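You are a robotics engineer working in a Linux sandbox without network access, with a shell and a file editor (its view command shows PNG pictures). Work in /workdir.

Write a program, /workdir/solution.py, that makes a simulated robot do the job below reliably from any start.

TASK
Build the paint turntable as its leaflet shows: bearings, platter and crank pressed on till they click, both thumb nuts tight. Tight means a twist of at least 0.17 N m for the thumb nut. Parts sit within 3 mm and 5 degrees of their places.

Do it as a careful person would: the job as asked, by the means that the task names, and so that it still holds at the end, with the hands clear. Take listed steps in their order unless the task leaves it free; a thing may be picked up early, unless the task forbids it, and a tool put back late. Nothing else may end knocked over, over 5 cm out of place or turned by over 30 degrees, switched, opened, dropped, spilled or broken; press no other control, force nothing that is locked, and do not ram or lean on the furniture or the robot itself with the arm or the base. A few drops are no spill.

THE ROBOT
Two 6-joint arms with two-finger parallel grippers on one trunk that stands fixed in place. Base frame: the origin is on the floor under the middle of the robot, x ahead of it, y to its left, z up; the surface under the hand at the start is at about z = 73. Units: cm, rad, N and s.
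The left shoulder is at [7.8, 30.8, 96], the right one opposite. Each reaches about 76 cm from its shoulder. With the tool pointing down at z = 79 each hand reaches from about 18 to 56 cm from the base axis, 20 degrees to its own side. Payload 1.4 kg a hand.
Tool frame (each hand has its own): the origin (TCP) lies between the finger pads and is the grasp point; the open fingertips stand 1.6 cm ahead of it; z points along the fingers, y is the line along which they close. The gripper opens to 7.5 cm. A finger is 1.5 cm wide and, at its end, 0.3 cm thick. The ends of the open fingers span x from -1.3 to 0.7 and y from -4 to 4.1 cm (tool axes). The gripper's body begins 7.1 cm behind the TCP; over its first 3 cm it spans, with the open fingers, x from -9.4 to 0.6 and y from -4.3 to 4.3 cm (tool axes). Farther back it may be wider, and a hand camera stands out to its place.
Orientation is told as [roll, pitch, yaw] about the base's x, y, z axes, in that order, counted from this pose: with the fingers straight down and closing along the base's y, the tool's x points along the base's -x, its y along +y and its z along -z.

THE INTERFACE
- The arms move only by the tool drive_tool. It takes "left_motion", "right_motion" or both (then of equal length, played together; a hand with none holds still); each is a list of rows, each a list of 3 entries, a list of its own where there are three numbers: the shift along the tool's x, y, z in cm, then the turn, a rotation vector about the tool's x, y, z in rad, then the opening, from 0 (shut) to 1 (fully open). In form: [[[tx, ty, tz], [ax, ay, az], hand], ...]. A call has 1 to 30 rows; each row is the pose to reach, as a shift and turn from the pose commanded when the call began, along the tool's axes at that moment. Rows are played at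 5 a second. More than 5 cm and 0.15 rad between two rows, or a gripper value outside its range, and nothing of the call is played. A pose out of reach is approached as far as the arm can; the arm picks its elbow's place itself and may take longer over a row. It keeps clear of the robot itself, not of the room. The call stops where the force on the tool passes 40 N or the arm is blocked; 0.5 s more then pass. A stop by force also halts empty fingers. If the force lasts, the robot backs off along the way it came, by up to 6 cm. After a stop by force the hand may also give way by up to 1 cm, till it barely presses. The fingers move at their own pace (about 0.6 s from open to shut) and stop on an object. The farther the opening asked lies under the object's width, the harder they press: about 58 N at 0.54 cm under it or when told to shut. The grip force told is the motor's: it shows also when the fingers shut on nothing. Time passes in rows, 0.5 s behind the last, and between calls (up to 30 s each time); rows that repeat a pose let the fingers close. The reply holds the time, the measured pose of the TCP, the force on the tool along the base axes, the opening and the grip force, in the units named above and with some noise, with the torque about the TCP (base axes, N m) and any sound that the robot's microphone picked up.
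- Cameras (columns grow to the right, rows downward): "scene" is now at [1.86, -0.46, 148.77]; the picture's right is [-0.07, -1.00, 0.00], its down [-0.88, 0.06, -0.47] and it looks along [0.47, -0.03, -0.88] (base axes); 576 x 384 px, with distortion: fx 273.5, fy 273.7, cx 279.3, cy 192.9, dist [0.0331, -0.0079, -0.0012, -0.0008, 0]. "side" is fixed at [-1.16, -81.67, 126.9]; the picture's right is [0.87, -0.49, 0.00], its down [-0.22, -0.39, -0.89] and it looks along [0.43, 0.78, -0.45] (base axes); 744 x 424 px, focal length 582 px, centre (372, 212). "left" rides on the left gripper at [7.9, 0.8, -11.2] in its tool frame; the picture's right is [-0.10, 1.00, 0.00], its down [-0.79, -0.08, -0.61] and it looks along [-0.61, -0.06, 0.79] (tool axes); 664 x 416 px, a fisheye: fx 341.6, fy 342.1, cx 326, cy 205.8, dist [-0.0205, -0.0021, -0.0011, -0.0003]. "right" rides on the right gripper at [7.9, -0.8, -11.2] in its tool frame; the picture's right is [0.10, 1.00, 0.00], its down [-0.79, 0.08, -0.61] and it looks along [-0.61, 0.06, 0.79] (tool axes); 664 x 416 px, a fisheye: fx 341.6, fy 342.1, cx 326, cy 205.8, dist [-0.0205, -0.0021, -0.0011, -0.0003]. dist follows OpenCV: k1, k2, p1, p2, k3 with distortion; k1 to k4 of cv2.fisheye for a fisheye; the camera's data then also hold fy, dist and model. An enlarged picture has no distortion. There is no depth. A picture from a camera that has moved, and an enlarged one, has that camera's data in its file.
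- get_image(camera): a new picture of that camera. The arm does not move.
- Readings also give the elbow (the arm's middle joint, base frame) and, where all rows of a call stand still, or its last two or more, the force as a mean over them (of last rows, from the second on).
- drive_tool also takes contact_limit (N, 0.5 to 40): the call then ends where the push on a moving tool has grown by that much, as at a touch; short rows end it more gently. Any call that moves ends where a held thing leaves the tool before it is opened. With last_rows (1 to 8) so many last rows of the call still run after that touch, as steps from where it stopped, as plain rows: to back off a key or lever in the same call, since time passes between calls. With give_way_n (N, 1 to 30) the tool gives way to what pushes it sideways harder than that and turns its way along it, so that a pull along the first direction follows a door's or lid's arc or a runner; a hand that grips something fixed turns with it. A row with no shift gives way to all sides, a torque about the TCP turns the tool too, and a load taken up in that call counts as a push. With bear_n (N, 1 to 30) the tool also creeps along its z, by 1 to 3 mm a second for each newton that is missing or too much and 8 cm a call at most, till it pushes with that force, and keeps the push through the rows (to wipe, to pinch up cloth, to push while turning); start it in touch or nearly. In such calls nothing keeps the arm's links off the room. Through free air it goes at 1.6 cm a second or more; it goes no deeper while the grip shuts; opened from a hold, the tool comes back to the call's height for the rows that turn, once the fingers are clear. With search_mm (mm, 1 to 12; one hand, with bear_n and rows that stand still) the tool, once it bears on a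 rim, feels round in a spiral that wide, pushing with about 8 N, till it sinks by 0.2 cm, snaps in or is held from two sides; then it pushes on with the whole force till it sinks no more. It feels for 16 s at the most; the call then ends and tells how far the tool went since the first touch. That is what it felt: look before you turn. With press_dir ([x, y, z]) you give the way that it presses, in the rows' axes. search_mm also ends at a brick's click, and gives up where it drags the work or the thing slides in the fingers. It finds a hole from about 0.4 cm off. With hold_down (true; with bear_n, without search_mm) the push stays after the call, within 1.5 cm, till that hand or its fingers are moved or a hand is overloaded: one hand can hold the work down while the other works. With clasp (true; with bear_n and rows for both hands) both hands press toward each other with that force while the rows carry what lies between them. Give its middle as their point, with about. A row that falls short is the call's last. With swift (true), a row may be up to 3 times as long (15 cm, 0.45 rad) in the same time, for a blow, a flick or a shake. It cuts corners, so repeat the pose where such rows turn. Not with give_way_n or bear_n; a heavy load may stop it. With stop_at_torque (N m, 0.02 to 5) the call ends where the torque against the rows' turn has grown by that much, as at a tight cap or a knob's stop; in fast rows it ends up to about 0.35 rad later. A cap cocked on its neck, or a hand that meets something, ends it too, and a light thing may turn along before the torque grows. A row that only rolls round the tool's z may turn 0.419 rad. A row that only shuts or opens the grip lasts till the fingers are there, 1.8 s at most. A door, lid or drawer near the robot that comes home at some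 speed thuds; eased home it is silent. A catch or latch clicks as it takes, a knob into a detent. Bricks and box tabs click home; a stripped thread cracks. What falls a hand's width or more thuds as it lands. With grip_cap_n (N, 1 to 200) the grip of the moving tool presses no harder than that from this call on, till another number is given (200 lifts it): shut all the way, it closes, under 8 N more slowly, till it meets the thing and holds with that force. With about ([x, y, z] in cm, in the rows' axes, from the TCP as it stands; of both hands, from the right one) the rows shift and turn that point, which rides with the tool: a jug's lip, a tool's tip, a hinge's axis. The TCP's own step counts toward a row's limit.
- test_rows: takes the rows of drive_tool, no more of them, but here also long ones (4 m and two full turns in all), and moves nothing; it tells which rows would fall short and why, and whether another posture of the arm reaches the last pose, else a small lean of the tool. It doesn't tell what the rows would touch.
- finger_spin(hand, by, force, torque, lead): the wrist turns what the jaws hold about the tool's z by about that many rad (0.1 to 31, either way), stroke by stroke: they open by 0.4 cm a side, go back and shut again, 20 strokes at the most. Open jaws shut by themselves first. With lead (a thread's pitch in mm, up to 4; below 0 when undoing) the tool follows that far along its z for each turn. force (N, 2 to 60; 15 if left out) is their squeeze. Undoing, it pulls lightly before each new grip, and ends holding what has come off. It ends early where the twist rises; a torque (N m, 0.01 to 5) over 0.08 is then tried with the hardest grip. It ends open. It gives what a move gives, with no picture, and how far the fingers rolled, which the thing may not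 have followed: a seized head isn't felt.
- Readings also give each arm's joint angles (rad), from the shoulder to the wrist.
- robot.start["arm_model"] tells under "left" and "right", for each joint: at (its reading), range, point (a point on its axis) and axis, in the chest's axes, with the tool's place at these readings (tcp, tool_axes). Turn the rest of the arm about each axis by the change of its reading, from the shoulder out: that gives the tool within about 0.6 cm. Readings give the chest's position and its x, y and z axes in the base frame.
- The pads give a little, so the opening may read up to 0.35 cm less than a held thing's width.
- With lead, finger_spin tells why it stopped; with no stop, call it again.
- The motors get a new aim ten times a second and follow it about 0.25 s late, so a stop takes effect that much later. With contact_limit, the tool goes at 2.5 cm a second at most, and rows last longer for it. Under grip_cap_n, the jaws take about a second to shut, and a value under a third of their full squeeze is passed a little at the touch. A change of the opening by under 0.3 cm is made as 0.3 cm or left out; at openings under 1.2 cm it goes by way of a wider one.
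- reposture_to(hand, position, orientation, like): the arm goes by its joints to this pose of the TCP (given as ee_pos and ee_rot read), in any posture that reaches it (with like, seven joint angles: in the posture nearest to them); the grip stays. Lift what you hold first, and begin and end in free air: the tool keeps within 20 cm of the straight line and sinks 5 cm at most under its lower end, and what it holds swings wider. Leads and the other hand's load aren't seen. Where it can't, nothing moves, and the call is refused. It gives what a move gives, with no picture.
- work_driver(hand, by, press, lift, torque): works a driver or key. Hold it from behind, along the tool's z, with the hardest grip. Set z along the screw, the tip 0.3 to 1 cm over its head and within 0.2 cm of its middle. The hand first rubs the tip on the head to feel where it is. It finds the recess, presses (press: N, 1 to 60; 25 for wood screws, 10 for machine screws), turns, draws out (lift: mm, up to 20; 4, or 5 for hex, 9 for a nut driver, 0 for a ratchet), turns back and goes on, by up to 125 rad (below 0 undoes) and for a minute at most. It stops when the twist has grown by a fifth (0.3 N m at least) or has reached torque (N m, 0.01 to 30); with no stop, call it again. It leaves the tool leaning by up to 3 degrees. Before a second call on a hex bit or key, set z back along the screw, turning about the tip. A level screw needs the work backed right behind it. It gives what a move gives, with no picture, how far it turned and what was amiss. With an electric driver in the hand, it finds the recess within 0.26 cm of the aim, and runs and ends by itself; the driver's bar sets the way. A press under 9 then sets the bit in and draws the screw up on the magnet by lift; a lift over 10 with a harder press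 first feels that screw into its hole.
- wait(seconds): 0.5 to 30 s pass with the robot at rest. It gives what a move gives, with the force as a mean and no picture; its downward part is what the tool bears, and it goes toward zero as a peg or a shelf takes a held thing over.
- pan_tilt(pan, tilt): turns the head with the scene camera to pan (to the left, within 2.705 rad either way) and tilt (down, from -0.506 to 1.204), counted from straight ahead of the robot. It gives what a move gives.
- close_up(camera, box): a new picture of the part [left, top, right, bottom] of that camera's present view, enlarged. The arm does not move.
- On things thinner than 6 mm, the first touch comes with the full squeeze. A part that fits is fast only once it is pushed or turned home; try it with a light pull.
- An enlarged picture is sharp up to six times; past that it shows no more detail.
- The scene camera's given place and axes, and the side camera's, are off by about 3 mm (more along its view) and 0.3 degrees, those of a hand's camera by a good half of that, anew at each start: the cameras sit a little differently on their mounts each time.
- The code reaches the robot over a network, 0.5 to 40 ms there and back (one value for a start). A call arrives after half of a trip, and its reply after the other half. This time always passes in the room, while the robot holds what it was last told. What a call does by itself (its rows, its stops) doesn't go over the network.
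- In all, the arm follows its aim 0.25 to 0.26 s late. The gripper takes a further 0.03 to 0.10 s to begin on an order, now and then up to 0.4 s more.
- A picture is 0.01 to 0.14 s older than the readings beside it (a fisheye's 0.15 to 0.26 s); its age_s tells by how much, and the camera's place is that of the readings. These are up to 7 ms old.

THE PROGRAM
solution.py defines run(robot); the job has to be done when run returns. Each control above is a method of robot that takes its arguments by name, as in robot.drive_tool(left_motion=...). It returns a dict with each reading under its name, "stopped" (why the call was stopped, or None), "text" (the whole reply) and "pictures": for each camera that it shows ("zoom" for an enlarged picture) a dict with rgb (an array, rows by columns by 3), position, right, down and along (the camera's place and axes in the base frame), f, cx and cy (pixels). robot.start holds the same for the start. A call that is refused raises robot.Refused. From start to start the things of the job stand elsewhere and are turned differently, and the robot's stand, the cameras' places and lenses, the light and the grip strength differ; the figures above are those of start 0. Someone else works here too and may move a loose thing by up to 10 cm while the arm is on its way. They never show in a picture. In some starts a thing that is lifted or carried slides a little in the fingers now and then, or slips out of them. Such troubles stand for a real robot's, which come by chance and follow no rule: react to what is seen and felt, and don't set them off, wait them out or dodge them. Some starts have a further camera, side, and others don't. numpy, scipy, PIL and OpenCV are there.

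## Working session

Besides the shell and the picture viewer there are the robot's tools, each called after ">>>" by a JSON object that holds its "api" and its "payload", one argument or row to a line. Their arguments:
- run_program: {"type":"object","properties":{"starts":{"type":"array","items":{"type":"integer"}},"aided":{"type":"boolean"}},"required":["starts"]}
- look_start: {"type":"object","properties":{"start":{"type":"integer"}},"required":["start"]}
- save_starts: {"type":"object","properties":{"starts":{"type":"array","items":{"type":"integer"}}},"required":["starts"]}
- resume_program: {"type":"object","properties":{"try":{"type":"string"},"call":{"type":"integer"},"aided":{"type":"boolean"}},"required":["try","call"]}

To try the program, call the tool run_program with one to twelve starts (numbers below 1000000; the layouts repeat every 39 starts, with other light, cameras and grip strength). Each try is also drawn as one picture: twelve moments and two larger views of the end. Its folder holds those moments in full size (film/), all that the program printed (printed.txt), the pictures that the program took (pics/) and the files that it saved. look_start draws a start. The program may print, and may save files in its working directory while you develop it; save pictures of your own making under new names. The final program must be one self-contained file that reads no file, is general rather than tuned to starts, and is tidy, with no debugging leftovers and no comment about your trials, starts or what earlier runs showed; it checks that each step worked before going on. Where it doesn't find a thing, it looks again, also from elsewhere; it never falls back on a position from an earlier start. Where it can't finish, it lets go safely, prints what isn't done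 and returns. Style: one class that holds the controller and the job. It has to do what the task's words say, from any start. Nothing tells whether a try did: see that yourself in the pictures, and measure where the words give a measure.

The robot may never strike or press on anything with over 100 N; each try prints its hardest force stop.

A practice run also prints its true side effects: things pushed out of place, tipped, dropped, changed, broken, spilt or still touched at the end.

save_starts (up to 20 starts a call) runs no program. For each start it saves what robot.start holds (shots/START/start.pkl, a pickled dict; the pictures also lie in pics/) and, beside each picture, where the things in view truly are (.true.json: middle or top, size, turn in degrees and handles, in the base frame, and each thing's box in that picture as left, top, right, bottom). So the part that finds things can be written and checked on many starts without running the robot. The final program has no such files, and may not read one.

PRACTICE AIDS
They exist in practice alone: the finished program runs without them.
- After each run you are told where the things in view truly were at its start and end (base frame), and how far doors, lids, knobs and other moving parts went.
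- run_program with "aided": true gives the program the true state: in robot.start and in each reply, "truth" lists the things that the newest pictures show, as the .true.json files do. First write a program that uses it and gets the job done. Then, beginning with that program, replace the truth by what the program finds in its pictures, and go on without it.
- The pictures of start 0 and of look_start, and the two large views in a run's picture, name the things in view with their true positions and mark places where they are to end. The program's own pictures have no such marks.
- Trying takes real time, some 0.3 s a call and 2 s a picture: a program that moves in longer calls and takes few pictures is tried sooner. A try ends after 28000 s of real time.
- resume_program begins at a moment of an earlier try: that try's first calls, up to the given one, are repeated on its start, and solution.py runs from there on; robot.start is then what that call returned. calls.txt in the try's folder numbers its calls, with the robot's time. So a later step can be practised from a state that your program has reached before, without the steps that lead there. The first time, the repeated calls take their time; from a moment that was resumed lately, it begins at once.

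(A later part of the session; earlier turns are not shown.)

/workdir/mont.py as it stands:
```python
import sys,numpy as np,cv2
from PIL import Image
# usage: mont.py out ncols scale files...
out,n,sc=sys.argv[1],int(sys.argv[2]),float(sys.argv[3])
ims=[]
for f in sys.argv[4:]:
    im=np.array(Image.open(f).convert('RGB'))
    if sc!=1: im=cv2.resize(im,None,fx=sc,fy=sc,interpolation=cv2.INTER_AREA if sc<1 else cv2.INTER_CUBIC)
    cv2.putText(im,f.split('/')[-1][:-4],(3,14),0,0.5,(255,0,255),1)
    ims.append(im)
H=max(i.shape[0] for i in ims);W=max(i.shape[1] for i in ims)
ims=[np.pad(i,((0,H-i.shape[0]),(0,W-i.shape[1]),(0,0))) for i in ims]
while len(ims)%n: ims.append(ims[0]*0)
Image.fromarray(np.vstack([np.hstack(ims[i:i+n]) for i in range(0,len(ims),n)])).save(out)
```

```bash
cd /workdir && cat dev/wrap.py dev/x5.py dev/nuts.sh lg.sh dev/stat.py; df -h /workdir | tail -1; du -sh runs; ls runs | tail -8
```

```text
# ======================= dev wrapper =======================
import pickle, os, sys, time, traceback, functools
np.set_printoptions(precision=2, suppress=True, linewidth=200)
_LOG = open('log.txt', 'w'); _S = SimpleNamespace(calls=0, clock=0, depth=0, b=None, pic=0, view=None, truth=None)
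def log(*a): print(f'[{_S.calls:4d} {_S.clock:6.1f}] ' + ' ' * _S.depth + ' '.join(str(x) for x in a), file=_LOG, flush=True)
class _Robot:
    def __init__(s, r): s.r = r; s.start = r.start; s.Refused = r.Refused
    def __getattr__(s, n):
        f = getattr(s.r, n)
        def g(**k):
            _S.calls += 1; rep = f(**k); _S.clock = rep.get('clock', _S.clock)
            if rep.get('truth'): _S.truth = rep['truth']
            if n != 'close_up':
                extra = [l for l in rep['text'].split('\n') if l.strip() and not l.startswith(('left_', 'right_', 'clock', 'chest', 'head', 'right joints allow', 'left joints allow'))]
                if rep.get('stopped') or extra or n not in ('drive_tool', 'wait'): log('  >', n, rep.get('stopped'), ' / '.join(extra)[:400])
            return rep
        return g
def _gam(im): return (255 * (np.clip(im, 0, 255) / 255) ** .8).astype(np.uint8)
_fit = fit
def fit(view, guesses, patches, reach, spread, blockers=()):
    m = _fit(view, guesses, patches, reach, spread, blockers)
    if hasattr(view, 'n'):
        d = twist(inv(guesses[0]) @ m.place)
        log(f'fit pic{view.n} score {m.score:.2f} n {m.count} d(mm) {d[:3]*10} (deg) {d[3:]/DEG} at {m.place[:3,3]} lean {lean(m.place)/DEG:.1f}')
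        mask = np.zeros(view.image.shape[:2], np.uint8)
        for pl, pc in blockers: paint(view, pl, pc, mask)
        for p in pixels(view, outline(view, m.place, patches, mask)[0]):
            cv2.circle(view.drawn, tuple(np.round(p * 16).astype(int)), 10, (255, 0, 255), -1, cv2.LINE_AA, 4)
        cv2.imwrite(f'v{view.n:03d}.jpg', view.drawn[..., ::-1])
        view.fits.append(dict(guesses=guesses, reach=reach, spread=spread, blockers=blockers, patches=patches, place=m.place, score=m.score))
        pickle.dump(dict(jpg=view.jpg, camera=view.camera, f=view.f, centre=view.centre, fits=view.fits), open(f'v{view.n:03d}.pkl', 'wb'))
    return m
_look = Builder.look
def _look2(self, arm, point, radius):
    raw = {}; cu = self.robot.close_up
    class R:
        def close_up(s, **k): r = cu(**k); raw['p'] = r['pictures']['zoom']; return r
        def wait(s, **k): return keep.wait(**k)
    keep = self.robot; self.robot = R()
    try: v = _look(self, arm, point, radius)
    finally: self.robot = keep
    v.n = _S.calls; v.drawn = _gam(v.image); v.fits = []; v.jpg = cv2.imencode('.jpg', raw['p']['rgb'], [1, 97])[1]
    cv2.imwrite(f'v{v.n:03d}.jpg', v.drawn[..., ::-1])
    return v
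Builder.look = _look2
def _short(x):
    if isinstance(x, SimpleNamespace) and hasattr(x, 'width') and hasattr(x, 'cost'): return '%s %s c%.1f w%.1f tilt%.0f at %s lean %.0f' % (x.arm.name, x.part.kind.name, x.cost, x.width, np.arccos(-x.tool[2, 2]) / DEG, x.part.place[:3, 3], lean(x.part.place) / DEG)
    if isinstance(x, SimpleNamespace) and hasattr(x, 'holds'): return '%s c%.1f n%d tilt%.0f' % (x.arm.name, x.cost, len(x.holds), np.arccos(-x.holds[0][2, 2]) / DEG)
    if isinstance(x, SimpleNamespace): return getattr(x, 'name', None) or getattr(getattr(x, 'kind', None), 'name', None) or 'ns'
    if callable(x): return 'f'
    if isinstance(x, np.ndarray): return str(x[:3, 3]) if x.shape == (4, 4) else str(x) if x.size < 8 else 'arr'
    if isinstance(x, (list, tuple)): return '[' + ','.join(_short(y) for y in x[:3]) + ']'
    return f'{x:.2f}' if isinstance(x, float) else str(x)[:30]
def _trace(name):
    f = getattr(Builder, name)
    def g(self, *a, **k):
        head = name + '(' + ', '.join(_short(x) for x in a if name not in ('observe', 'sink', 'push', 'push_home') or not isinstance(x, np.ndarray)) + ')'; leaf = name in LEAF; c0 = _S.calls
        if not leaf: log(head)
        _S.depth += 1
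        try: r = f(self, *a, **k)
        except Exception as e:
            log('!!', name, type(e).__name__, e) if not getattr(e, 'told', 0) else None; e.told = 1; raise
        finally: _S.depth -= 1
        tail = ''
        if a and hasattr(a[0], 'read'):
            arm = a[0]; t = self.tool_of(arm)
            tail = (f"tcp {t[:3,3]} " if name in ('glide', 'travel', 'wiggle', 'anchor') else '') + f"w {arm.width} F {self.reply[arm.name+'_wrist_force']}"
            if name == 'glide': e = twist(inv(a[1]) @ t); tail += f' err(mm) {(t-a[1])[:3,3]*10} deg {e[3:]/DEG}'
            if name == 'nudge': tail += f' pulses {_S.calls-c0} d(mm) {(apply(t,a[1])-a[2])*10} brk {arm.breakaway[3:]/DEG}'
            if name == 'travel': tail += f' q {arm.read/DEG} miss {(arm.read-a[1])/DEG}'
            if name == 'calibrate': tail = f'offset {arm.offset/DEG} mount {arm.mount[:3,3]} origin {arm.origin} base {self.base.place[:3,3]} {heading(self.base.place)/DEG:.1f} fr {arm.friction/DEG} sag {arm.sag/DEG}'
            if arm.held and self.base and name in ('lower', 'line_up', 'observe', 'sink', 'push'):
                base = r[0] if name in ('line_up', 'observe') else getattr(_S, 'base', self.base.place); _S.base = base
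                l = inv(base) @ t @ arm.grip; tail += f' part {l[:3,3]} lean {lean(l)/DEG:.1f} hd {heading(l)/DEG:.1f}'
        if name == 'inspect': tail = f'seat {a[1].part.seat[2,3]:.2f} base {r[:3,3]} {heading(r)/DEG:.1f} w {a[0].width}'; r0, r = r, None
        if name in ('survey', 'collect'): tail = 'missing ' + ','.join(k.name for k in self.missing()) + (f' base {self.base.place[:3,3]} {heading(self.base.place)/DEG:.1f}' if name == 'survey' else '')
        if name == 'carry_out': checkpoint(self)
        if leaf or name in TAIL: log(head if leaf else '=' + name, '' if r is None or name in ('observe', 'line_up') else '-> ' + _short(r), tail)
        return r0 if name == 'inspect' else r
    setattr(Builder, name, g)
LEAF = {'glide', 'nudge', 'travel', 'lower', 'push', 'sink', 'observe', 'plan_strokes', 'twist_on', 'wiggle', 'inspect', 'plan_put_down', 'anchor'}
TAIL = {'calibrate', 'survey', 'collect'}
QUIET = set('take_readings tool_of speeds_of play paced follow path_through obstacles heights pushing look assembly set_base check_hold look_at_work see_grip see_base see_part rise scene_view loose fitted relax settle parked park hover own_fingers missing view_from_above nearly_seated seating_costs plan put_down_poses stroke persist build prepare'.split())
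_print = print
def print(*a, **k):
    if 'file' not in k: log('PRINT', *a); a = (f'[{_S.calls}]',) + a
    _print(*a, **k)
for _n in list(vars(Builder)):
    if not _n.startswith('_') and _n not in QUIET and callable(getattr(Builder, _n)): _trace(_n)
_KINDS = {k.name: k for k in KIT}
class _P(pickle.Pickler):
    def persistent_id(s, o): return o.name if any(o is k for k in KIT) else None
class _U(pickle.Unpickler):
    def persistent_load(s, n): return _KINDS[n]
def checkpoint(b):
    d = {k: v for k, v in vars(b).items() if k != 'robot'}
    d['lenses'] = {n: dict(p, rgb=np.zeros(p['rgb'].shape[:2] + (0,), np.uint8)) for n, p in d['lenses'].items()}
    _P(open(f'ck{_S.calls:04d}.pkl', 'wb')).dump(d); log('CHECKPOINT', _S.calls)
def restore(robot, path):
    b = Builder.__new__(Builder); vars(b).update(_U(open(path, 'rb')).load()); b.robot = _Robot(robot); _S.calls = int(path[-8:-4]); return b
def truth(b, name, arm=None):
    r = b.robot.get_image(camera=(arm or b.arms[0]).name)
    for t in r.get('truth') or []:
        if name in t['name']: log('TRUTH', {k: v for k, v in t.items() if k not in ('box', 'size')})
def where(b, arm, base, tag=''):
    t = b.tool_of(arm); l = inv(base) @ t
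    log(tag, 'tip', apply(l, [0, 0, 1.6]), 'lean', round(180 - lean(l) / DEG, 1), 'F', b.reply[arm.name + '_wrist_force'], 'T', b.reply[arm.name + '_wrist_torque'], 'w', arm.width, 'aim-read', (arm.aim - arm.read) / DEG)
def side(b, point, r=4.0, cam='side'):
    p = b.lenses[cam]; c = apply(inv(camera_of(p)), point); u = np.array([p['cx'], p['cy']]) + p['f'] * c[:2] / c[2]; h = r * p['f'] / c[2]
    z = b.robot.close_up(camera=cam, box=[int(u[0] - 1.5 * h), int(u[1] - h), int(u[0] + 1.5 * h), int(u[1] + h)])['pictures']['zoom']
    cv2.imwrite(f's{_S.calls:03d}.jpg', _gam(z['rgb'])[..., ::-1])
def check(b, arm, base, step):
    v = b.look_at_work(arm); keep = arm.grip.copy(), b.base.place.copy()
    b.see_grip(arm, v, 0.2); base = b.see_base(arm, v, base, 0.4, [0.1, 0.1, 0.1, 0.005, 0.005, 0.005])
    l = inv(base) @ b.tool_of(arm) @ arm.grip; d = l[:3, 3] - [step.seat[0, 3], 0, 0]; ray = (inv(base) @ v.camera)[:3, 3] - l[:3, 3]; ray /= norm(ray)
    log('CHECK', step.kind.name, 'off(mm)', d * 10, 'lean', round(lean(l) / DEG, 1), 'hd', round(heading(l) / DEG, 1), 'ray', ray, 'F', b.reply[arm.name + '_wrist_force'])
    return base
def tour(b, arm, targets, radius=9, dist=19, poses=((0, 0), (-0.9, 0.2), (0.9, 0.2), (0, 0.5), (-1.6, 0), (1.6, 0))):
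    """views for measuring: pickles (jpg, camera, f, centre, tool, width)"""
    out = []; ob = b.obstacles(); ray = np.array([-np.sin(0.3), 0, np.cos(0.3)])
    for c in targets:
        br = np.arctan2(*(c - arm.points[0])[1::-1])
        for sw, tilt in poses:
            for d in (dist, dist + 3, dist + 6, dist + 10):
                t = tool_pose(c, br + sw, tilt) @ pose(-arm.mount[:3, 3] - d * ray); q, room = solve_joints(arm, t, offset=arm.offset); di, h = gaps(ob, t[None], hand_points(7.5))
                if room[0] > .08 and di.min() > 1.5 and h.min() > 4 and platform_gaps(arm, q, hand_points(7.5))[0] > 0.2:
                    b.travel(arm, q[0], 7.5); v = b.look(arm, c, radius)
                    out.append(dict(jpg=v.jpg, camera=v.camera, f=v.f, centre=v.centre, tool=b.tool_of(arm), width=arm.width, target=c)); break
    pickle.dump(dict(views=out, base=b.base.place, parts=[(p.kind.name, p.place, p.seat) for p in b.parts]), open('tour.pkl', 'wb'))
def run(robot):
    t0 = time.time()
    try: Builder(_Robot(robot)).build()
    except Exception: log(traceback.format_exc()); raise
    finally: log('real', round(time.time() - t0), 'cpu', round(time.process_time()), 'rss', __import__('resource').getrusage(0).ru_maxrss // 1000)
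#!/bin/sh
# compact nut record of a run
awk '/screw_down\(/{printf "\n"} /plan_strokes/{printf "%s | ", substr($0,index($0,"->"))} /inspect\(.*thumb nut.*seat/{match($0,/seat [0-9.]+/); printf "%s ", substr($0,RSTART+5,4); h=$(NF-2)} /twist_on/{match($0,/-> [-0-9.]+/); printf "(%s) ", substr($0,RSTART+3,RLENGTH-3)} /tighten\(/{printf "T[%s] ", h}' $1/log.txt; echo
#!/bin/sh
# lg.sh [run dir or ''] [extra exclude pattern] [from call] [to call]
R=${1:-$(ls -d /workdir/runs/* | tail -1)}
grep -v "glide(\|travel(\|nudge(\|fit pic.*score 0\.[4-9]\|let_go\|get_image\|line_up(r\|line_up(l\|${2:-zzzz}" $R/log.txt | awk -v a=${3:-0} -v b=${4:-99999} '{n=substr($0,2,4)+0; if(n>=a&&n<=b) print}' | sed 's/  */ /g; s/\[ /[/g' | cut -c1-170
import re,sys,numpy as np
for r in sys.argv[1:]:
    L=open(r+'/log.txt').read().split('\n'); out=[]; cur=None
    for l in L:
        m=re.match(r'\[\s*(\d+)\s+([\d.]+)\]\s*(.*)',l)
        if not m: continue
        c,t,x=int(m[1]),float(m[2]),m[3]
        if x.startswith('carry_out('): cur=dict(n=x[10:12],c=c,obs=0,wig=0,ent=0,mins=9,st=0,low=0,push=''); out.append(cur)
        if not cur: continue
        cur['e']=c
        cur['obs']+=x.startswith('observe'); cur['wig']+=x.startswith('wiggle'); cur['ent']+=x.startswith('line_up'); cur['st']+=x.startswith('put_down')
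        if x.startswith('push('): cur['push']=re.search(r', (\d+)\)',x)[1]
        if x.startswith('pick('): cur['n']=cur['n'][:2]+x[5].upper()+re.search(r'tilt(\d+)',x)[1]
        if x.startswith('PRINT Set'): cur['n']+='!'
    print(r[5:],' '.join(f"{o['n']}@{o['c']}"+(f"o{o['obs']}" if o['obs']>5 else '')+('e%d'%o['ent'] if o['ent']>1 else '')+('w%d'%o['wig'] if o['wig'] else '')+('S'*o['st'])+('p'+o['push'] if o['push'] else '') for o in out), L[-2][L[-2].find('real'):] if 'real' in L[-2] else '')
/dev/vda        252G  4.0G   78G   5% /
2.1G	runs
029_start12
030_start12
031_start12
032_start12
033_start12
034_start12
035_start12
035_start7
```

```bash
cd /workdir && for s in 12 7; do dev/nuts.sh runs/035_start$s; done; python dev/stat.py runs/035*; grep -n "heard\|crack" runs/035_start7/log.txt | head -30; ls runs/035_start7 | grep -v "^v[0-9]"; cat runs/035_start7/printed.txt | tail -40
```

```text
3.39 
-> right c5.2 n21 tilt0  | 3.39 3.41 (0.10) 3.37 
-> right c6.1 n21 tilt0  | 3.31 3.36 (0.10) 
-> right c6.1 n21 tilt0  | 3.44 3.44 (0.08) 3.35 
-> right c6.1 n21 tilt0  | 3.26 3.28 (0.10) 3.28 
-> left c6.1 n21 tilt8  | 3.25 3.28 (0.13) 3.17 (0.13) 3.12 (0.15) 3.09 (0.11) 3.04 (0.11) 2.99 (0.14) 2.95 (0.07) 2.91 T[-57.3] (0.09) (0.12) (0.16) (0.08) (0.16) (0.17) (0.15) 2.88 T[-57.4] (0.09) (0.12) (0.08) (0.16) (0.13) (0.16) (0.14) 2.83 T[-57.6] (0.11) (0.12) (0.13) (0.13) (0.12) (0.14) (0.15) 2.84 T[-57.9] (0.06) (0.12) (0.12) (0.17) (0.22) (0.20) (0.21) 2.84 T[-58.1] (0.21) (0.27) (0.32) (0.39) (0.42) (0.48) (0.58) 3.58 
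-> right c5.1 n21 tilt0  | 3.49 3.49 (0.12) 3.45 (0.14) 3.37 (0.14) 3.33 (0.11) 3.29 (0.19) 3.25 (0.11) 3.20 (0.15) 3.17 (0.13) 3.12 (0.14) 3.08 (0.10) 3.04 (0.07) 3.01 (0.13) 2.95 (0.11) 2.92 T[-57.8] (0.10) (0.12) (0.13) (0.09) (0.22) (0.28) (0.38) 
3.35 
-> right c5.1 n21 tilt8  | 3.50 3.48 (0.11) 3.46 (0.08) 3.42 (0.11) 3.38 (0.10) 3.34 (0.13) 3.30 (0.12) 3.26 (0.09) 3.22 (0.08) 3.19 (0.09) 3.15 (0.13) 3.11 (0.09) 3.07 (0.11) 3.02 (0.08) 3.00 (0.15) 2.94 (0.13) 2.93 T[-89.9] (0.30) (0.13) (0.14) (0.20) (0.24) (0.21) (0.28) 2.90 T[-89.9] (0.26) (0.31) (0.33) (0.39) (0.46) (0.46) (0.51) 3.40 
-> right c5.0 n21 tilt0  | 3.42 3.36 (0.07) 3.30 (0.12) 3.26 (0.08) 3.23 (0.09) 3.18 (0.10) 3.13 (0.08) 3.09 (0.08) 3.09 (0.06) 3.01 (0.10) 2.97 (0.08) 2.93 T[-94.0] (0.05) (0.10) (0.08) (0.08) (0.03) (0.08) (0.12) 2.89 T[-94.0] (0.10) (0.11) (0.05) (0.05) (0.10) (0.06) (0.07) 2.84 T[-93.9] (0.05) (0.07) (0.07) (0.09) (0.12) (0.08) (0.10) 2.82 T[-94.0] (0.09) (0.05) (0.09) (0.07) (0.08) (0.10) (0.10) 2.77 T[-94.0] (0.08) (0.07) (0.09) (0.21) (0.35) (0.21) (0.10) 
035_start12 beL0!@42 beL0@62p15 beL8@137p15 beR16@189p21 blR15@246 yeR2@280o8 grR0@332o8 slL0@392 slL46@439o6w1 coR0@491w1 thR0!@549 th!@614 th!@638 th!@663 th@687 thR0@780 plL8@907o11e2w2p15 crR17@1005o7Sp15 real 2730 cpu 88 rss 236
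035_start7 beR8@39p21 beR0@96p21 beR8@147p21 blR23@202 yeR1@240o7 grR1@298 slR0@338 slR8!@376 slR8@391 coR0@433 thR0@472 thR16@603 plL8!@755o13e2w2S plR0@880p15 crR1@925o11e2w1Sp15 real 2132 cpu 63 rss 295
79:[  92  115.2]       > drive_tool None heard: snap
128:[ 143  168.9]       > drive_tool None heard: snap
183:[ 198  228.2]       > drive_tool None heard: snap
961:[ 917 1336.6]       > drive_tool None heard: snap
1067:[1041 1489.7]       > drive_tool None heard: snap
calls.txt
ck0096.pkl
ck0147.pkl
ck0202.pkl
ck0240.pkl
ck0298.pkl
ck0338.pkl
ck0376.pkl
ck0433.pkl
ck0472.pkl
ck0603.pkl
ck0755.pkl
ck0925.pkl
ck1049.pkl
film
film.png
log.txt
pics
printed.txt
solution.py
[379] Setback: the sleeve is not where it was.
[861] Setback: a pose lies beyond the left arm.
[1050] The turntable is built.
```

```bash
cd /workdir && ./lg.sh runs/035_start7 zzzz 715 757 | cut -c1-200; sed -n '735,756p' runs/035_start7/calls.txt | cut -c1-200
```

```text
[715 1055.2] twist_on(right, [36.57 -21.94 77.52]) -> 0.07 w 2.25 F [3.6, 0.3, 13.1]
[720 1064.0] fit pic720 score 0.38 n 396 d(mm) [-0.02 0.29 0.89] (deg) [0.91 -0.42 0.05] at [37.3 -12.52 74.69] lean 1.0
[720 1064.0] inspect(right, thumb nut) seat 2.84 base [37.3 -12.52 74.69] -93.9 w 3.84
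[720 1064.0] tighten(right, arr, [36.61 -21.95 77.56], 42)
[721 1067.2] twist_on(right, [36.61 -21.95 77.56]) -> 0.05 w 2.28 F [-1.7, -2.7, 14.6]
[722 1068.9] twist_on(right, [36.61 -21.95 77.56]) -> 0.07 w 2.28 F [-3.1, -1.0, 15.1]
[723 1070.6] twist_on(right, [36.61 -21.95 77.56]) -> 0.07 w 2.28 F [-3.6, -0.9, 15.3]
[724 1072.5] twist_on(right, [36.61 -21.95 77.56]) -> 0.09 w 2.28 F [3.4, 1.5, 12.8]
[725 1074.2] twist_on(right, [36.61 -21.95 77.56]) -> 0.12 w 2.28 F [1.8, -0.3, 13.1]
[726 1076.0] twist_on(right, [36.61 -21.95 77.56]) -> 0.08 w 2.28 F [2.2, 1.7, 12.6]
[727 1077.5] twist_on(right, [36.61 -21.95 77.56]) -> 0.10 w 2.28 F [2.5, 1.4, 10.5]
[732 1086.2] fit pic732 score 0.37 n 399 d(mm) [0.26 0.03 0.82] (deg) [0.89 -0.38 -0.08] at [37.3 -12.54 74.68] lean 1.0
[732 1086.2] inspect(right, thumb nut) seat 2.82 base [37.3 -12.54 74.68] -94.0 w 3.78
[732 1086.2] tighten(right, arr, [36.6 -21.98 77.54], 42)
[733 1089.4] twist_on(right, [36.6 -21.98 77.54]) -> 0.09 w 2.25 F [-3.4, -3.0, 16.3]
[734 1091.2] twist_on(right, [36.6 -21.98 77.54]) -> 0.05 w 2.25 F [-5.0, -1.9, 14.6]
[735 1092.9] twist_on(right, [36.6 -21.98 77.54]) -> 0.09 w 2.25 F [-3.3, -0.4, 14.7]
[736 1094.8] twist_on(right, [36.6 -21.98 77.54]) -> 0.07 w 2.25 F [3.2, 1.2, 12.9]
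[737 1096.5] twist_on(right, [36.6 -21.98 77.54]) -> 0.08 w 2.25 F [3.3, 1.8, 11.8]
[738 1098.2] twist_on(right, [36.6 -21.98 77.54]) -> 0.10 w 2.25 F [4.1, 2.4, 12.9]
[739 1099.8] twist_on(right, [36.6 -21.98 77.54]) -> 0.10 w 2.25 F [2.2, 1.0, 12.5]
[744 1108.5] fit pic744 score 0.37 n 395 d(mm) [-0.06 0.01 0.75] (deg) [0.93 -0.4 0.04] at [37.3 -12.54 74.67] lean 1.0
[744 1108.5] inspect(right, thumb nut) seat 2.77 base [37.3 -12.54 74.67] -94.0 w 3.84
[744 1108.5] tighten(right, arr, [36.6 -21.97 77.54], 42)
[745 1111.7] twist_on(right, [36.6 -21.97 77.54]) -> 0.08 w 2.25 F [-3.9, -2.5, 15.6]
[746 1113.4] twist_on(right, [36.6 -21.97 77.54]) -> 0.07 w 2.25 F [-3.2, -1.7, 15.9]
[747 1115.4] twist_on(right, [36.6 -21.97 77.54]) -> 0.09 w 2.25 F [-4.4, -2.5, 16.3]
[748 1117.1] twist_on(right, [36.6 -21.97 77.54]) -> 0.21 w 2.25 F [3.9, 1.8, 11.7]
[749 1118.9] twist_on(right, [36.6 -21.97 77.54]) -> 0.35 w 2.25 F [3.5, 1.0, 11.8]
[750 1120.6] twist_on(right, [36.6 -21.97 77.54]) -> 0.21 w 2.28 F [3.9, 0.7, 10.0]
[751 1122.2] twist_on(right, [36.6 -21.97 77.54]) -> 0.10 w 2.25 F [4.9, 3.1, 9.7]
[755 1127.1] CHECKPOINT 755
[755 1127.1] carry_out(platter)
[755 1127.1] fetch(platter)
[755 1127.1] pick(left platter c1.6 w5.5 tilt8 at [48.73 6.7 73.01] lean 1)
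735 1092.9 s drive_tool
736 1094.8 s drive_tool
737 1096.5 s drive_tool
738 1098.2 s drive_tool
739 1099.8 s drive_tool
740 1100.9 s drive_tool
741 1106.5 s drive_tool
742 1107.5 s wait
743 1108.5 s wait
744 1108.6 s close_up
745 1111.7 s drive_tool
746 1113.4 s drive_tool
747 1115.4 s drive_tool
748 1117.1 s drive_tool
749 1118.9 s drive_tool
750 1120.6 s drive_tool
751 1122.2 s drive_tool
752 1123.3 s drive_tool
753 1124.4 s drive_tool
754 1125.8 s drive_tool
755 1127.1 s drive_tool
756 1130.9 s drive_tool
```

```bash
cd /workdir && ./lg.sh runs/035_start12 zzzz 585 690 | cut -c1-220
```

```text
[585 697.5] observe(right) w 2.27 F [4.6, 6.3, 0.6] part [-9.5 0.05 3.37] lean 0.7 hd 49.5
[590 702.0] fit pic590 score 0.38 n 211 d(mm) [0.26 -0.94 -0.03] (deg) [0.35 0.53 -0.08] at [36.22 -9.79 74.6 ] lean 0.6
[590 702.0] inspect(right, thumb nut) seat 3.39 base [36.22 -9.79 74.6 ] -84.0 w 3.28
[590 702.0] screw_down(thumb nut)
[590 702.0] plan_strokes(thumb nut) -> right c5.2 n21 tilt0 
[594 708.8] inspect(right, thumb nut) seat 3.39 base [36.19 -9.53 74.59] -83.6 w 3.78
[597 711.7] fit pic597 score 0.39 n 228 d(mm) [0.11 -0.43 0.03] (deg) [-0.07 -0.09 -0. ] at [36.14 -9.54 74.6 ] lean 0.1
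[597 711.7] inspect(right, thumb nut) seat 3.41 base [36.14 -9.54 74.6 ] -83.6 w 3.78
[598 718.3] twist_on(right, [35.08 -0.12 77.39]) -> 0.10 w 2.32 F [5.6, 3.8, 0.4]
[601 724.8] fit pic601 score 0.30 n 221 d(mm) [-0.63 0.59 1.32] (deg) [0.06 0.06 0.17] at [36.2 -9.47 74.73] lean 0.1
[601 724.8] inspect(right, thumb nut) seat 3.37 base [36.2 -9.47 74.73] -83.4 w 3.89
[602 727.1] > drive_tool stopped in row 6 (right hand): the held thing left the tool; the commanded pose is now the measured one stopped in row 6 (right hand): the held t
[602 727.1] !! screw_down Setback the right arm stopped: stopped in row 6 (right hand): the held thing left the tool; the commanded pose is now the measured one
[602 727.1] PRINT Setback: the right arm stopped: stopped in row 6 (right hand): the held thing left the tool; the commanded pose is now the measured one.
[602 727.1] free_hands()
[606 732.4] > reposture_to None 
[606 732.4] anchor(right) tcp [34.87 -0.23 83.09] w 3.33 F [-0.2, 0.3, -0.4]
[606 732.4] survey([-0.12,1.04])
[608 739.3] > pan_tilt None 
[614 739.3] collect(ns, arr)
[614 739.3] =collect missing 
[614 739.3] =survey missing base [36.2 -9.47 74.6 ] -83.4
[614 739.3] carry_out(thumb nut)
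[614 739.3] screw_down(thumb nut)
[614 739.3] plan_strokes(thumb nut) -> right c6.1 n21 tilt0 
[617 751.9] fit pic617 score 0.33 n 240 d(mm) [0.35 -0.44 0.2 ] (deg) [0.25 -0.16 0.14] at [36.16 -9.51 74.62] lean 0.3
[617 751.9] inspect(right, thumb nut) seat 3.31 base [36.16 -9.51 74.62] -83.2 w 3.84
[620 755.2] fit pic620 score 0.31 n 227 d(mm) [2.13 0.49 0.08] (deg) [0.15 -0.27 -0.34] at [36.23 -9.72 74.61] lean 0.3
[620 755.2] inspect(right, thumb nut) seat 3.36 base [36.23 -9.72 74.61] -83.6 w 3.84
[621 761.8] twist_on(right, [35.16 -0.29 77.36]) -> 0.10 w 2.32 F [4.1, 3.0, 1.2]
[626 770.4] fit pic626 score 0.10 n 233 d(mm) [0.34 5.04 -0.52] (deg) [0.06 -0.01 -1.68] at [36.73 -9.7 74.55] lean 0.1
[626 770.4] !! inspect Setback the base is not where it was
[626 770.4] PRINT Setback: the base is not where it was.
[626 770.4] free_hands()
[630 775.8] > reposture_to None 
[630 775.8] anchor(right) tcp [34.93 -0.63 83.14] w 4.76 F [-0.2, -0.7, -0.4]
[630 775.8] survey([0.10,1.00])
[632 783.5] > pan_tilt None 
[638 783.5] collect(ns, arr)
[638 783.5] =collect missing 
[638 783.5] =survey missing base [40.72 -9.05 74.6 ] -57.3
[638 783.5] carry_out(thumb nut)
[638 783.5] screw_down(thumb nut)
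[638 783.5] plan_strokes(thumb nut) -> right c6.1 n21 tilt0 
[642 797.2] fit pic642 score 0.38 n 235 d(mm) [-1.93 0.1 -0.13] (deg) [-0.18 -0.09 0.59] at [40.62 -8.88 74.59] lean 0.2
[642 797.2] inspect(right, thumb nut) seat 3.44 base [40.62 -8.88 74.59] -56.7 w 3.75
[645 800.4] fit pic645 score 0.38 n 220 d(mm) [-0.95 -0.29 -0.26] (deg) [-0.29 -0.09 0.03] at [40.54 -8.81 74.57] lean 0.3
[645 800.4] inspect(right, thumb nut) seat 3.44 base [40.54 -8.81 74.57] -56.7 w 3.75
[646 806.9] twist_on(right, [35.35 -0.88 77.36]) -> 0.08 w 2.32 F [5.2, 4.8, 0.8]
[650 814.4] fit pic650 score 0.39 n 219 d(mm) [-1.12 0.41 0.83] (deg) [0.03 0.02 -0.05] at [40.52 -8.7 74.68] lean 0.0
[650 814.4] inspect(right, thumb nut) seat 3.35 base [40.52 -8.7 74.68] -56.7 w 3.84
[651 817.3] > drive_tool stopped in row 6 (right hand): the held thing left the tool; the commanded pose is now the measured one stopped in row 6 (right hand): the held t
[651 817.3] !! screw_down Setback the right arm stopped: stopped in row 6 (right hand): the held thing left the tool; the commanded pose is now the measured one
[651 817.3] PRINT Setback: the right arm stopped: stopped in row 6 (right hand): the held thing left the tool; the commanded pose is now the measured one.
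[651 817.3] free_hands()
[655 822.5] > reposture_to None 
[655 822.5] anchor(right) tcp [35.18 -1.14 83.1 ] w 3.33 F [0.2, -0.5, -1.2]
[655 822.5] survey([-0.30,1.00])
[657 830.0] > pan_tilt None 
[663 830.0] collect(ns, arr)
[663 830.0] =collect missing 
[663 830.0] =survey missing base [40.52 -8.7 74.6 ] -56.7
[663 830.0] carry_out(thumb nut)
[663 830.0] screw_down(thumb nut)
[663 830.0] plan_strokes(thumb nut) -> right c6.1 n21 tilt0 
[667 843.7] fit pic667 score 0.31 n 233 d(mm) [0.12 0.08 -0.31] (deg) [0.32 0.14 0.14] at [40.53 -8.71 74.57] lean 0.3
[667 843.7] inspect(right, thumb nut) seat 3.26 base [40.53 -8.71 74.57] -56.6 w 3.81
[670 847.1] fit pic670 score 0.28 n 221 d(mm) [2.06 0.61 0.08] (deg) [0.35 0.01 0.6 ] at [40.7 -8.84 74.61] lean 0.3
[670 847.1] inspect(right, thumb nut) seat 3.28 base [40.7 -8.84 74.61] -56.0 w 3.81
[671 853.6] twist_on(right, [35.38 -1. 77.41]) -> 0.10 w 2.35 F [4.6, 4.6, 0.8]
[674 859.9] fit pic674 score 0.39 n 211 d(mm) [-1.92 -0.39 0.94] (deg) [0.53 0.08 -0.52] at [40.56 -8.71 74.69] lean 0.5
[674 859.9] inspect(right, thumb nut) seat 3.28 base [40.56 -8.71 74.69] -56.5 w 3.75
[675 862.7] > drive_tool stopped in row 6 (right hand): the held thing left the tool; the commanded pose is now the measured one stopped in row 6 (right hand): the held t
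[675 862.7] !! screw_down Setback the right arm stopped: stopped in row 6 (right hand): the held thing left the tool; the commanded pose is now the measured one
[675 862.7] PRINT Setback: the right arm stopped: stopped in row 6 (right hand): the held thing left the tool; the commanded pose is now the measured one.
[675 862.7] free_hands()
[679 867.9] > reposture_to None 
[679 867.9] anchor(right) tcp [35.27 -1.23 83.17] w 3.33 F [-0.1, 0.0, -0.9]
[679 867.9] survey([-0.12,1.12])
[681 875.0] > pan_tilt None 
[687 875.0] collect(ns, arr)
[687 875.0] =collect missing 
[687 875.0] =survey missing base [40.56 -8.71 74.6 ] -56.5
[687 875.0] carry_out(thumb nut)
[687 875.0] screw_down(thumb nut)
[687 875.0] plan_strokes(thumb nut) -> left c6.1 n21 tilt8 
[690 887.2] inspect(left, thumb nut) seat 3.25 base [40.39 -8.72 74.28] -56.9 w 3.78
```

```bash
cd /workdir && ./lg.sh runs/035_start12 "fit pic\|collect" 907 1100 | cut -c1-150 | grep -v "pan_tilt\|survey" | head -70
```

```text
[907 1358.7] CHECKPOINT 907
[907 1358.7] carry_out(platter)
[907 1358.7] fetch(platter)
[907 1358.7] pick(left platter c1.3 w5.5 tilt8 at [46.65 11.24 73.01] lean 1)
[925 1385.4] place(left, platter)
[925 1385.4] carry_to(left, platter)
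[926 1387.7] enter(left, platter)
[928 1388.7] observe(left, True) w 5.46 F [-6.4, 7.4, -0.5] part [-4.4 -0.33 6.46] lean 0.5 hd 79.4
[938 1398.7] observe(left, False) w 5.46 F [-2.5, 1.5, -0.8] part [-3.95 0.02 4.94] lean 6.9 hd 80.6
[949 1409.6] observe(left, False) w 5.46 F [-1.1, 0.3, -0.8] part [-4.04 0.06 4.68] lean 3.2 hd 81.4
[955 1415.3] observe(left, False) w 5.46 F [2.8, -2.9, 1.1] part [-4.1 0.06 4.56] lean 1.3 hd 82.0
[956 1417.2] lower(left, 0.56, 1.00) w 5.46 F [-3.6, 2.2, 1.9] part [-4.38 0. 3.86] lean 1.5 hd 82.0
[957 1418.7] sink(left, platter, 3.20) w 5.46 F [5.4, -3.9, 5.5] part [-4.15 -0.14 3.71] lean 0.9 hd 82.1
[959 1419.8] observe(left) w 5.46 F [5.6, -4.2, 4.4] part [-4.19 0.11 3.76] lean 0.9 hd 82.5
[964 1433.6] wiggle(left) tcp [38.04 -4.4 80.79] w 5.46 F [2.2, -1.3, 2.1]
[965 1434.9] sink(left, platter, 3.20) w 5.46 F [-6.9, 5.8, 2.5] part [-4.11 0.23 3.72] lean 0.6 hd 82.9
[967 1435.9] observe(left) w 5.46 F [-6.8, 6.6, 1.1] part [-4.05 0.16 3.78] lean 0.6 hd 82.8
[971 1441.4] observe(left, True) w 5.46 F [-7.2, 7.0, -0.4] part [-4.62 0.17 4.34] lean 0.8 hd 62.6
[980 1449.5] observe(left, False) w 5.46 F [-3.4, 1.1, -0.6] part [-4.05 -0.31 4.5 ] lean 1.5 hd 62.5
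[984 1452.7] observe(left, False) w 5.46 F [0.8, -1.4, -0.5] part [-4.14 0.09 4.44] lean 0.4 hd 62.6
[985 1454.6] lower(left, 0.44, 1.00) w 5.46 F [-3.2, 2.4, 1.5] part [-4.35 0.02 3.88] lean 0.8 hd 62.6
[986 1456.3] sink(left, platter, 3.20) w 5.46 F [5.9, -4.8, 4.3] part [-4.09 -0.19 3.75] lean 0.5 hd 62.7
[988 1457.3] observe(left) w 5.46 F [6.6, -4.7, 5.1] part [-4.15 0.07 3.76] lean 0.6 hd 63.0
[992 1468.5] wiggle(left) tcp [38.13 -4.26 80.5 ] w 5.46 F [0.3, -0.2, 1.0]
[993 1469.6] sink(left, platter, 3.20) w 5.46 F [-5.5, 6.1, 0.1] part [-4.24 0.03 3.34] lean 0.3 hd 63.5
[995 1470.7] observe(left) w 5.46 F [-4.7, 5.7, -0.2] part [-4.19 0.08 3.35] lean 0.3 hd 63.6
[995 1470.7] push_home(left, 27)
[996 1473.0] push(left, 9) w 5.46 F [3.8, -5.0, 12.5] part [-4.31 0.3 2.76] lean 0.1 hd 63.9
[997 1474.7] > drive_tool None heard: snap
[997 1474.7] push(left, 15) w 5.46 F [-3.8, 2.7, 17.0] part [-4.37 0.21 2.47] lean 0.2 hd 63.9
[1004 1482.0] inspect(left, platter) seat 2.95 base [40.52 -7.86 74.58] -57.7 w 6.44
[1005 1483.5] CHECKPOINT 1005
[1005 1483.5] carry_out(crank)
[1005 1483.5] fetch(crank)
[1005 1483.5] set_aside([crank], crank)
[1005 1483.5] pick(left crank c7.8 w4.5 tilt48 at [47.31 1.3 74.03] lean 91)
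[1016 1496.7] put_down(left, crank)
[1016 1496.7] plan_put_down(left, crank) -> [38.66 10.92 74.91] w 4.4 F [-1.2, -0.1, -3.7]
[1019 1505.7] lower(left, 0.71, 1) w 4.4 F [-4.6, 2.4, 2.2] part [-18.25 7.29 -1.28] lean 15.8 hd 2.8
[1031 1516.7] pick(right crank c2.4 w4.5 tilt17 at [38.09 10.97 73.02] lean 1)
[1042 1536.5] place(right, crank)
[1042 1536.5] carry_to(right, crank)
[1043 1539.0] enter(right, crank)
[1045 1540.0] observe(right, True) w 4.4 F [2.8, 2.7, 0.5] part [3.56 -0.26 5.38] lean 1.5 hd 21.0
[1056 1550.4] observe(right, False) w 4.4 F [0.0, 2.0, -0.9] part [3.87 0.35 4.92] lean 0.7 hd 21.2
[1060 1554.2] observe(right, False) w 4.4 F [1.8, 1.7, -0.2] part [3.83 0.35 4.86] lean 0.9 hd 21.1
[1064 1557.6] observe(right, False) w 4.4 F [-1.5, -0.3, -0.6] part [3.88 0.3 4.86] lean 0.9 hd 21.1
[1075 1567.6] observe(right, False) w 4.4 F [1.9, 0.8, -0.5] part [3.86 0.12 4.78] lean 0.3 hd 21.1
[1085 1576.5] observe(right, False) w 4.4 F [0.8, 0.1, -0.7] part [3.85 0.34 4.8 ] lean 0.7 hd 21.1
[1086 1578.2] lower(right, 0.80, 1.00) w 4.4 F [-5.0, -2.5, 1.5] part [3.74 -0. 3.99] lean 0.8 hd 21.2
[1087 1579.7] sink(right, crank, 3.20) w 4.4 F [1.0, 1.2, 2.6] part [3.86 -0.02 3.33] lean 0.3 hd 21.2
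[1089 1580.8] observe(right) w 4.4 F [0.0, -0.1, 2.8] part [3.96 0.02 3.38] lean 0.1 hd 21.2
[1089 1580.8] push_home(right, 27)
[1090 1582.9] push(right, 9) w 4.4 F [-1.7, -0.3, 8.7] part [3.92 -0.13 3. ] lean 0.1 hd 21.2
[1091 1584.6] > drive_tool None heard: snap
[1091 1584.6] push(right, 15) w 4.4 F [3.2, 1.0, 16.8] part [3.9 -0.14 2.74] lean 0.2 hd 21.3
[1098 1591.4] inspect(right, crank) seat 2.95 base [40.5 -8.4 74.6] -58.1 w 5.38
[1099 1593.0] CHECKPOINT 1099
[1100 1597.8] PRINT The turntable is built.
[1100 1597.8] real 2730 cpu 88 rss 236
```

```bash
cd /workdir && ./lg.sh runs/035_start7 "fit pic\|collect" 755 1100 | cut -c1-130 | grep -v "pan_tilt\|survey" | head -100
```

```text
[755 1127.1] CHECKPOINT 755
[755 1127.1] carry_out(platter)
[755 1127.1] fetch(platter)
[755 1127.1] pick(left platter c1.6 w5.5 tilt8 at [48.73 6.7 73.01] lean 1)
[769 1148.0] place(left, platter)
[769 1148.0] carry_to(left, platter)
[771 1156.0] enter(left, platter)
[773 1157.1] observe(left, True) w 5.4 F [-4.0, 6.1, 0.7] part [-4.23 -0.16 6.48] lean 0.2 hd -129.5
[779 1163.1] observe(left, False) w 5.4 F [0.2, 0.1, -0.6] part [-4.04 -0.06 4.49] lean 0.7 hd -130.1
[784 1167.2] observe(left, False) w 5.4 F [-0.3, -0.9, -0.1] part [-4.15 0.06 4.51] lean 0.4 hd -130.1
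[785 1169.2] lower(left, 0.51, 1.00) w 5.4 F [-2.4, 2.3, 1.5] part [-4.31 -0.11 3.81] lean 0.4 hd -130.3
[786 1170.5] sink(left, platter, 3.20) w 5.4 F [-0.2, 0.0, 4.8] part [-4.22 -0.04 3.76] lean 0.1 hd -130.3
[788 1171.6] observe(left) w 5.4 F [-0.5, -1.5, 5.9] part [-4.24 0.03 3.77] lean 0.3 hd -130.2
[793 1185.5] wiggle(left) tcp [37.57 -8.27 81.01] w 5.4 F [1.3, -2.7, 6.5]
[794 1187.2] sink(left, platter, 3.20) w 5.4 F [2.9, -6.6, 5.7] part [-4.21 0.07 3.79] lean 0.8 hd -130.7
[796 1188.3] observe(left) w 5.4 F [2.6, -6.9, 4.5] part [-4.24 0.03 3.77] lean 0.7 hd -130.9
[800 1195.0] observe(left, True) w 5.4 F [-7.2, 12.3, -1.4] part [-4.09 0.05 4.76] lean 1.4 hd -111.1
[811 1205.7] observe(left, False) w 5.4 F [2.7, -4.6, 0.9] part [-3.89 0.24 5.56] lean 1.4 hd -111.2
[822 1216.6] observe(left, False) w 5.4 F [1.4, -1.9, -0.1] part [-4.15 0.15 4.01] lean 0.5 hd -111.4
[826 1220.3] observe(left, False) w 5.4 F [-5.1, 8.0, -0.8] part [-4.3 -0.08 3.82] lean 0.8 hd -111.4
[837 1231.1] observe(left, False) w 5.4 F [1.5, -3.4, 0.1] part [-4.26 -0.05 3.75] lean 0.5 hd -111.4
[848 1242.1] observe(left, False) w 5.4 F [-6.0, 7.7, -1.3] part [-4.12 0.01 4.33] lean 0.5 hd -111.3
[849 1244.1] lower(left, 0.33, 1.00) w 5.4 F [-4.1, 6.1, 1.4] part [-4.24 -0.11 3.71] lean 1.0 hd -111.4
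[850 1246.2] sink(left, platter, 3.20) w 5.4 F [4.8, -9.9, 2.7] part [-4.17 0.08 3.77] lean 0.3 hd -111.3
[852 1247.2] observe(left) w 5.4 F [4.1, -8.7, 2.5] part [-4.24 0. 3.74] lean 0.2 hd -111.3
[857 1261.3] wiggle(left) tcp [37.62 -8.17 81.26] w 5.4 F [-2.9, 5.0, -1.2]
[858 1262.8] sink(left, platter, 3.20) w 5.4 F [-6.5, 9.8, 0.9] part [-4.21 -0.1 3.66] lean 0.1 hd -111.2
[860 1263.9] observe(left) w 5.4 F [-7.4, 10.9, 0.1] part [-4.18 -0.04 3.73] lean 0.1 hd -111.3
[861 1266.2] !! glide Setback a pose lies beyond the left arm
[861 1266.2] PRINT Setback: a pose lies beyond the left arm.
[861 1266.2] free_hands()
[865 1271.1] > reposture_to None 
[865 1271.1] anchor(left) tcp [37.58 -8.32 83.41] w 5.4 F [0.1, -0.6, -0.4]
[865 1271.1] put_down(left)
[865 1271.1] plan_put_down(left, None) -> [27.51 2.21 75.72] w 5.4 F [0.1, -0.6, -0.4]
[868 1276.9] lower(left, 0.81, 1) w 5.4 F [-3.9, 4.4, 1.9] part [-14.53 -11.27 -1.7 ] lean 1.3 hd -66.4
[880 1289.1] carry_out(platter)
[880 1289.1] fetch(platter)
[880 1289.1] pick(right platter c0.8 w5.5 tilt0 at [27.48 2.65 73. ] lean 0)
[892 1309.4] place(right, platter)
[892 1309.4] carry_to(right, platter)
[893 1312.9] enter(right, platter)
[895 1313.9] observe(right, True) w 5.46 F [-0.1, 0.4, 2.0] part [-4.47 -0.12 6.31] lean 0.9 hd 20.9
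[901 1319.7] observe(right, False) w 5.46 F [2.2, 1.4, -0.5] part [-4.26 0.1 4.41] lean 1.1 hd 21.3
[911 1328.5] observe(right, False) w 5.46 F [-2.2, -1.6, -0.5] part [-4.37 0.1 4.41] lean 1.1 hd 21.3
[912 1330.2] lower(right, 0.41, 1.00) w 5.46 F [-1.6, -1.5, 0.9] part [-4.22 -0.11 3.92] lean 1.4 hd 21.3
[913 1331.8] sink(right, platter, 3.20) w 5.46 F [2.4, 2.6, 0.2] part [-4.21 0.1 3.18] lean 0.7 hd 21.5
[915 1332.8] observe(right) w 5.46 F [2.5, 2.9, 0.6] part [-4.3 0.03 3.13] lean 0.9 hd 21.7
[915 1332.8] push_home(right, 27)
[916 1335.0] push(right, 9) w 5.46 F [0.0, -0.3, 10.1] part [-4.24 -0.05 2.8 ] lean 1.2 hd 21.8
[917 1336.6] > drive_tool None heard: snap
[917 1336.6] push(right, 15) w 5.46 F [1.7, -0.6, 18.1] part [-4.21 -0.07 2.63] lean 1.3 hd 21.8
[924 1343.9] inspect(right, platter) seat 2.95 base [37.38 -12.49 74.64] -94.0 w 6.45
[925 1345.5] CHECKPOINT 925
[925 1345.5] carry_out(crank)
[925 1345.5] fetch(crank)
[925 1345.5] set_aside([crank], crank)
[925 1345.5] pick(right crank c5.6 w4.5 tilt48 at [54.2 -29.24 74.03] lean 89)
[934 1357.1] lower(right, 0.29) w 6.15 F [-2.1, -1.2, 3.7]
[938 1361.2] put_down(right, crank)
[938 1361.2] plan_put_down(right, crank) -> [54.84 -36.46 74.91] w 4.41 F [-1.0, 0.4, -3.5]
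[941 1370.2] lower(right, 1.01, 1) w 4.41 F [-5.0, -0.7, 4.1] part [23.39 18.27 -0.88] lean 18.3 hd 95.9
[953 1382.7] pick(right crank c2.4 w4.5 tilt1 at [54.16 -36.49 73.07] lean 1)
[964 1403.8] lower(right, 0.14) w 6.21 F [1.2, 0.6, 1.3]
[968 1407.9] place(right, crank)
[968 1407.9] carry_to(right, crank)
[969 1411.2] enter(right, crank)
[971 1412.3] observe(right, True) w 4.41 F [1.4, -0.1, 1.9] part [3.76 0.14 6. ] lean 2.0 hd 29.3
[976 1417.4] observe(right, False) w 4.41 F [1.9, 0.1, -1.2] part [3.72 0.1 4.3 ] lean 0.6 hd 28.8
[986 1426.2] observe(right, False) w 4.41 F [-2.8, -1.0, -1.8] part [3.75 0.05 4.35] lean 0.8 hd 28.8
[995 1434.0] observe(right, False) w 4.41 F [-2.1, -0.9, -0.8] part [3.78 0.13 4.39] lean 0.7 hd 28.9
[996 1435.8] lower(right, 0.39, 1.00) w 4.41 F [-4.0, -0.9, 1.1] part [3.86 -0.04 4.01] lean 1.3 hd 28.9
[997 1437.3] sink(right, crank, 3.20) w 4.41 F [4.9, 1.5, 5.5] part [3.76 0.06 3.95] lean 0.2 hd 28.7
[999 1438.4] observe(right) w 4.41 F [5.3, 1.4, 5.4] part [3.83 0.03 3.98] lean 0.4 hd 28.6
[1004 1452.3] wiggle(right) tcp [37.55 -17.59 80.53] w 4.41 F [-0.8, 0.1, 0.9]
[1005 1453.6] sink(right, crank, 3.20) w 4.41 F [-1.9, -0.9, 6.2] part [3.89 0.04 3.9 ] lean 0.3 hd 28.7
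[1007 1454.7] observe(right) w 4.41 F [-1.2, -1.1, 7.0] part [3.84 0.06 3.98] lean 0.1 hd 28.8
[1011 1459.8] observe(right, True) w 4.41 F [5.2, 3.0, -1.4] part [3.58 0.11 5.45] lean 0.9 hd 9.3
[1020 1468.6] observe(right, False) w 4.41 F [-1.9, -1.1, -0.9] part [3.73 0.47 4.79] lean 0.3 hd 9.5
[1030 1477.4] observe(right, False) w 4.41 F [0.4, -0.3, 0.0] part [3.72 0.32 4.84] lean 0.2 hd 9.6
[1035 1481.5] observe(right, False) w 4.41 F [1.2, 1.5, -0.5] part [3.61 0.38 4.84] lean 0.4 hd 9.6
[1036 1483.4] lower(right, 0.84, 1.00) w 4.41 F [-5.2, -1.4, 1.2] part [3.91 -0.2 3.76] lean 2.1 hd 9.6
[1037 1485.2] sink(right, crank, 3.20) w 4.41 F [6.6, 1.9, -1.2] part [3.82 -0.11 3.27] lean 0.2 hd 9.3
[1039 1486.2] observe(right) w 4.41 F [5.5, 2.3, -0.5] part [3.89 -0.08 3.24] lean 0.1 hd 9.1
[1039 1486.2] push_home(right, 27)
[1040 1488.4] push(right, 9) w 4.41 F [1.4, 1.2, 11.9] part [3.99 -0.12 3.05] lean 0.3 hd 9.2
[1041 1489.7] > drive_tool None heard: snap
[1041 1489.7] push(right, 15) w 4.41 F [0.3, -0.5, 18.7] part [4.04 -0.08 2.88] lean 0.3 hd 9.0
[1048 1496.5] inspect(right, crank) seat 2.95 base [37.33 -12.68 74.54] -94.0 w 5.4
[1049 1498.0] CHECKPOINT 1049
[1050 1501.8] PRINT The turntable is built.
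[1050 1501.8] real 2132 cpu 63 rss 295
```

```bash
cd /workdir && python mont.py pics/m.png 3 0.75 runs/035_start12/v601.jpg runs/035_start12/v670.jpg runs/035_start7/v744.jpg runs/035_start7/v788.jpg runs/035_start7/v999.jpg runs/035_start12/v1098.jpg
```

```text
(no output)
```

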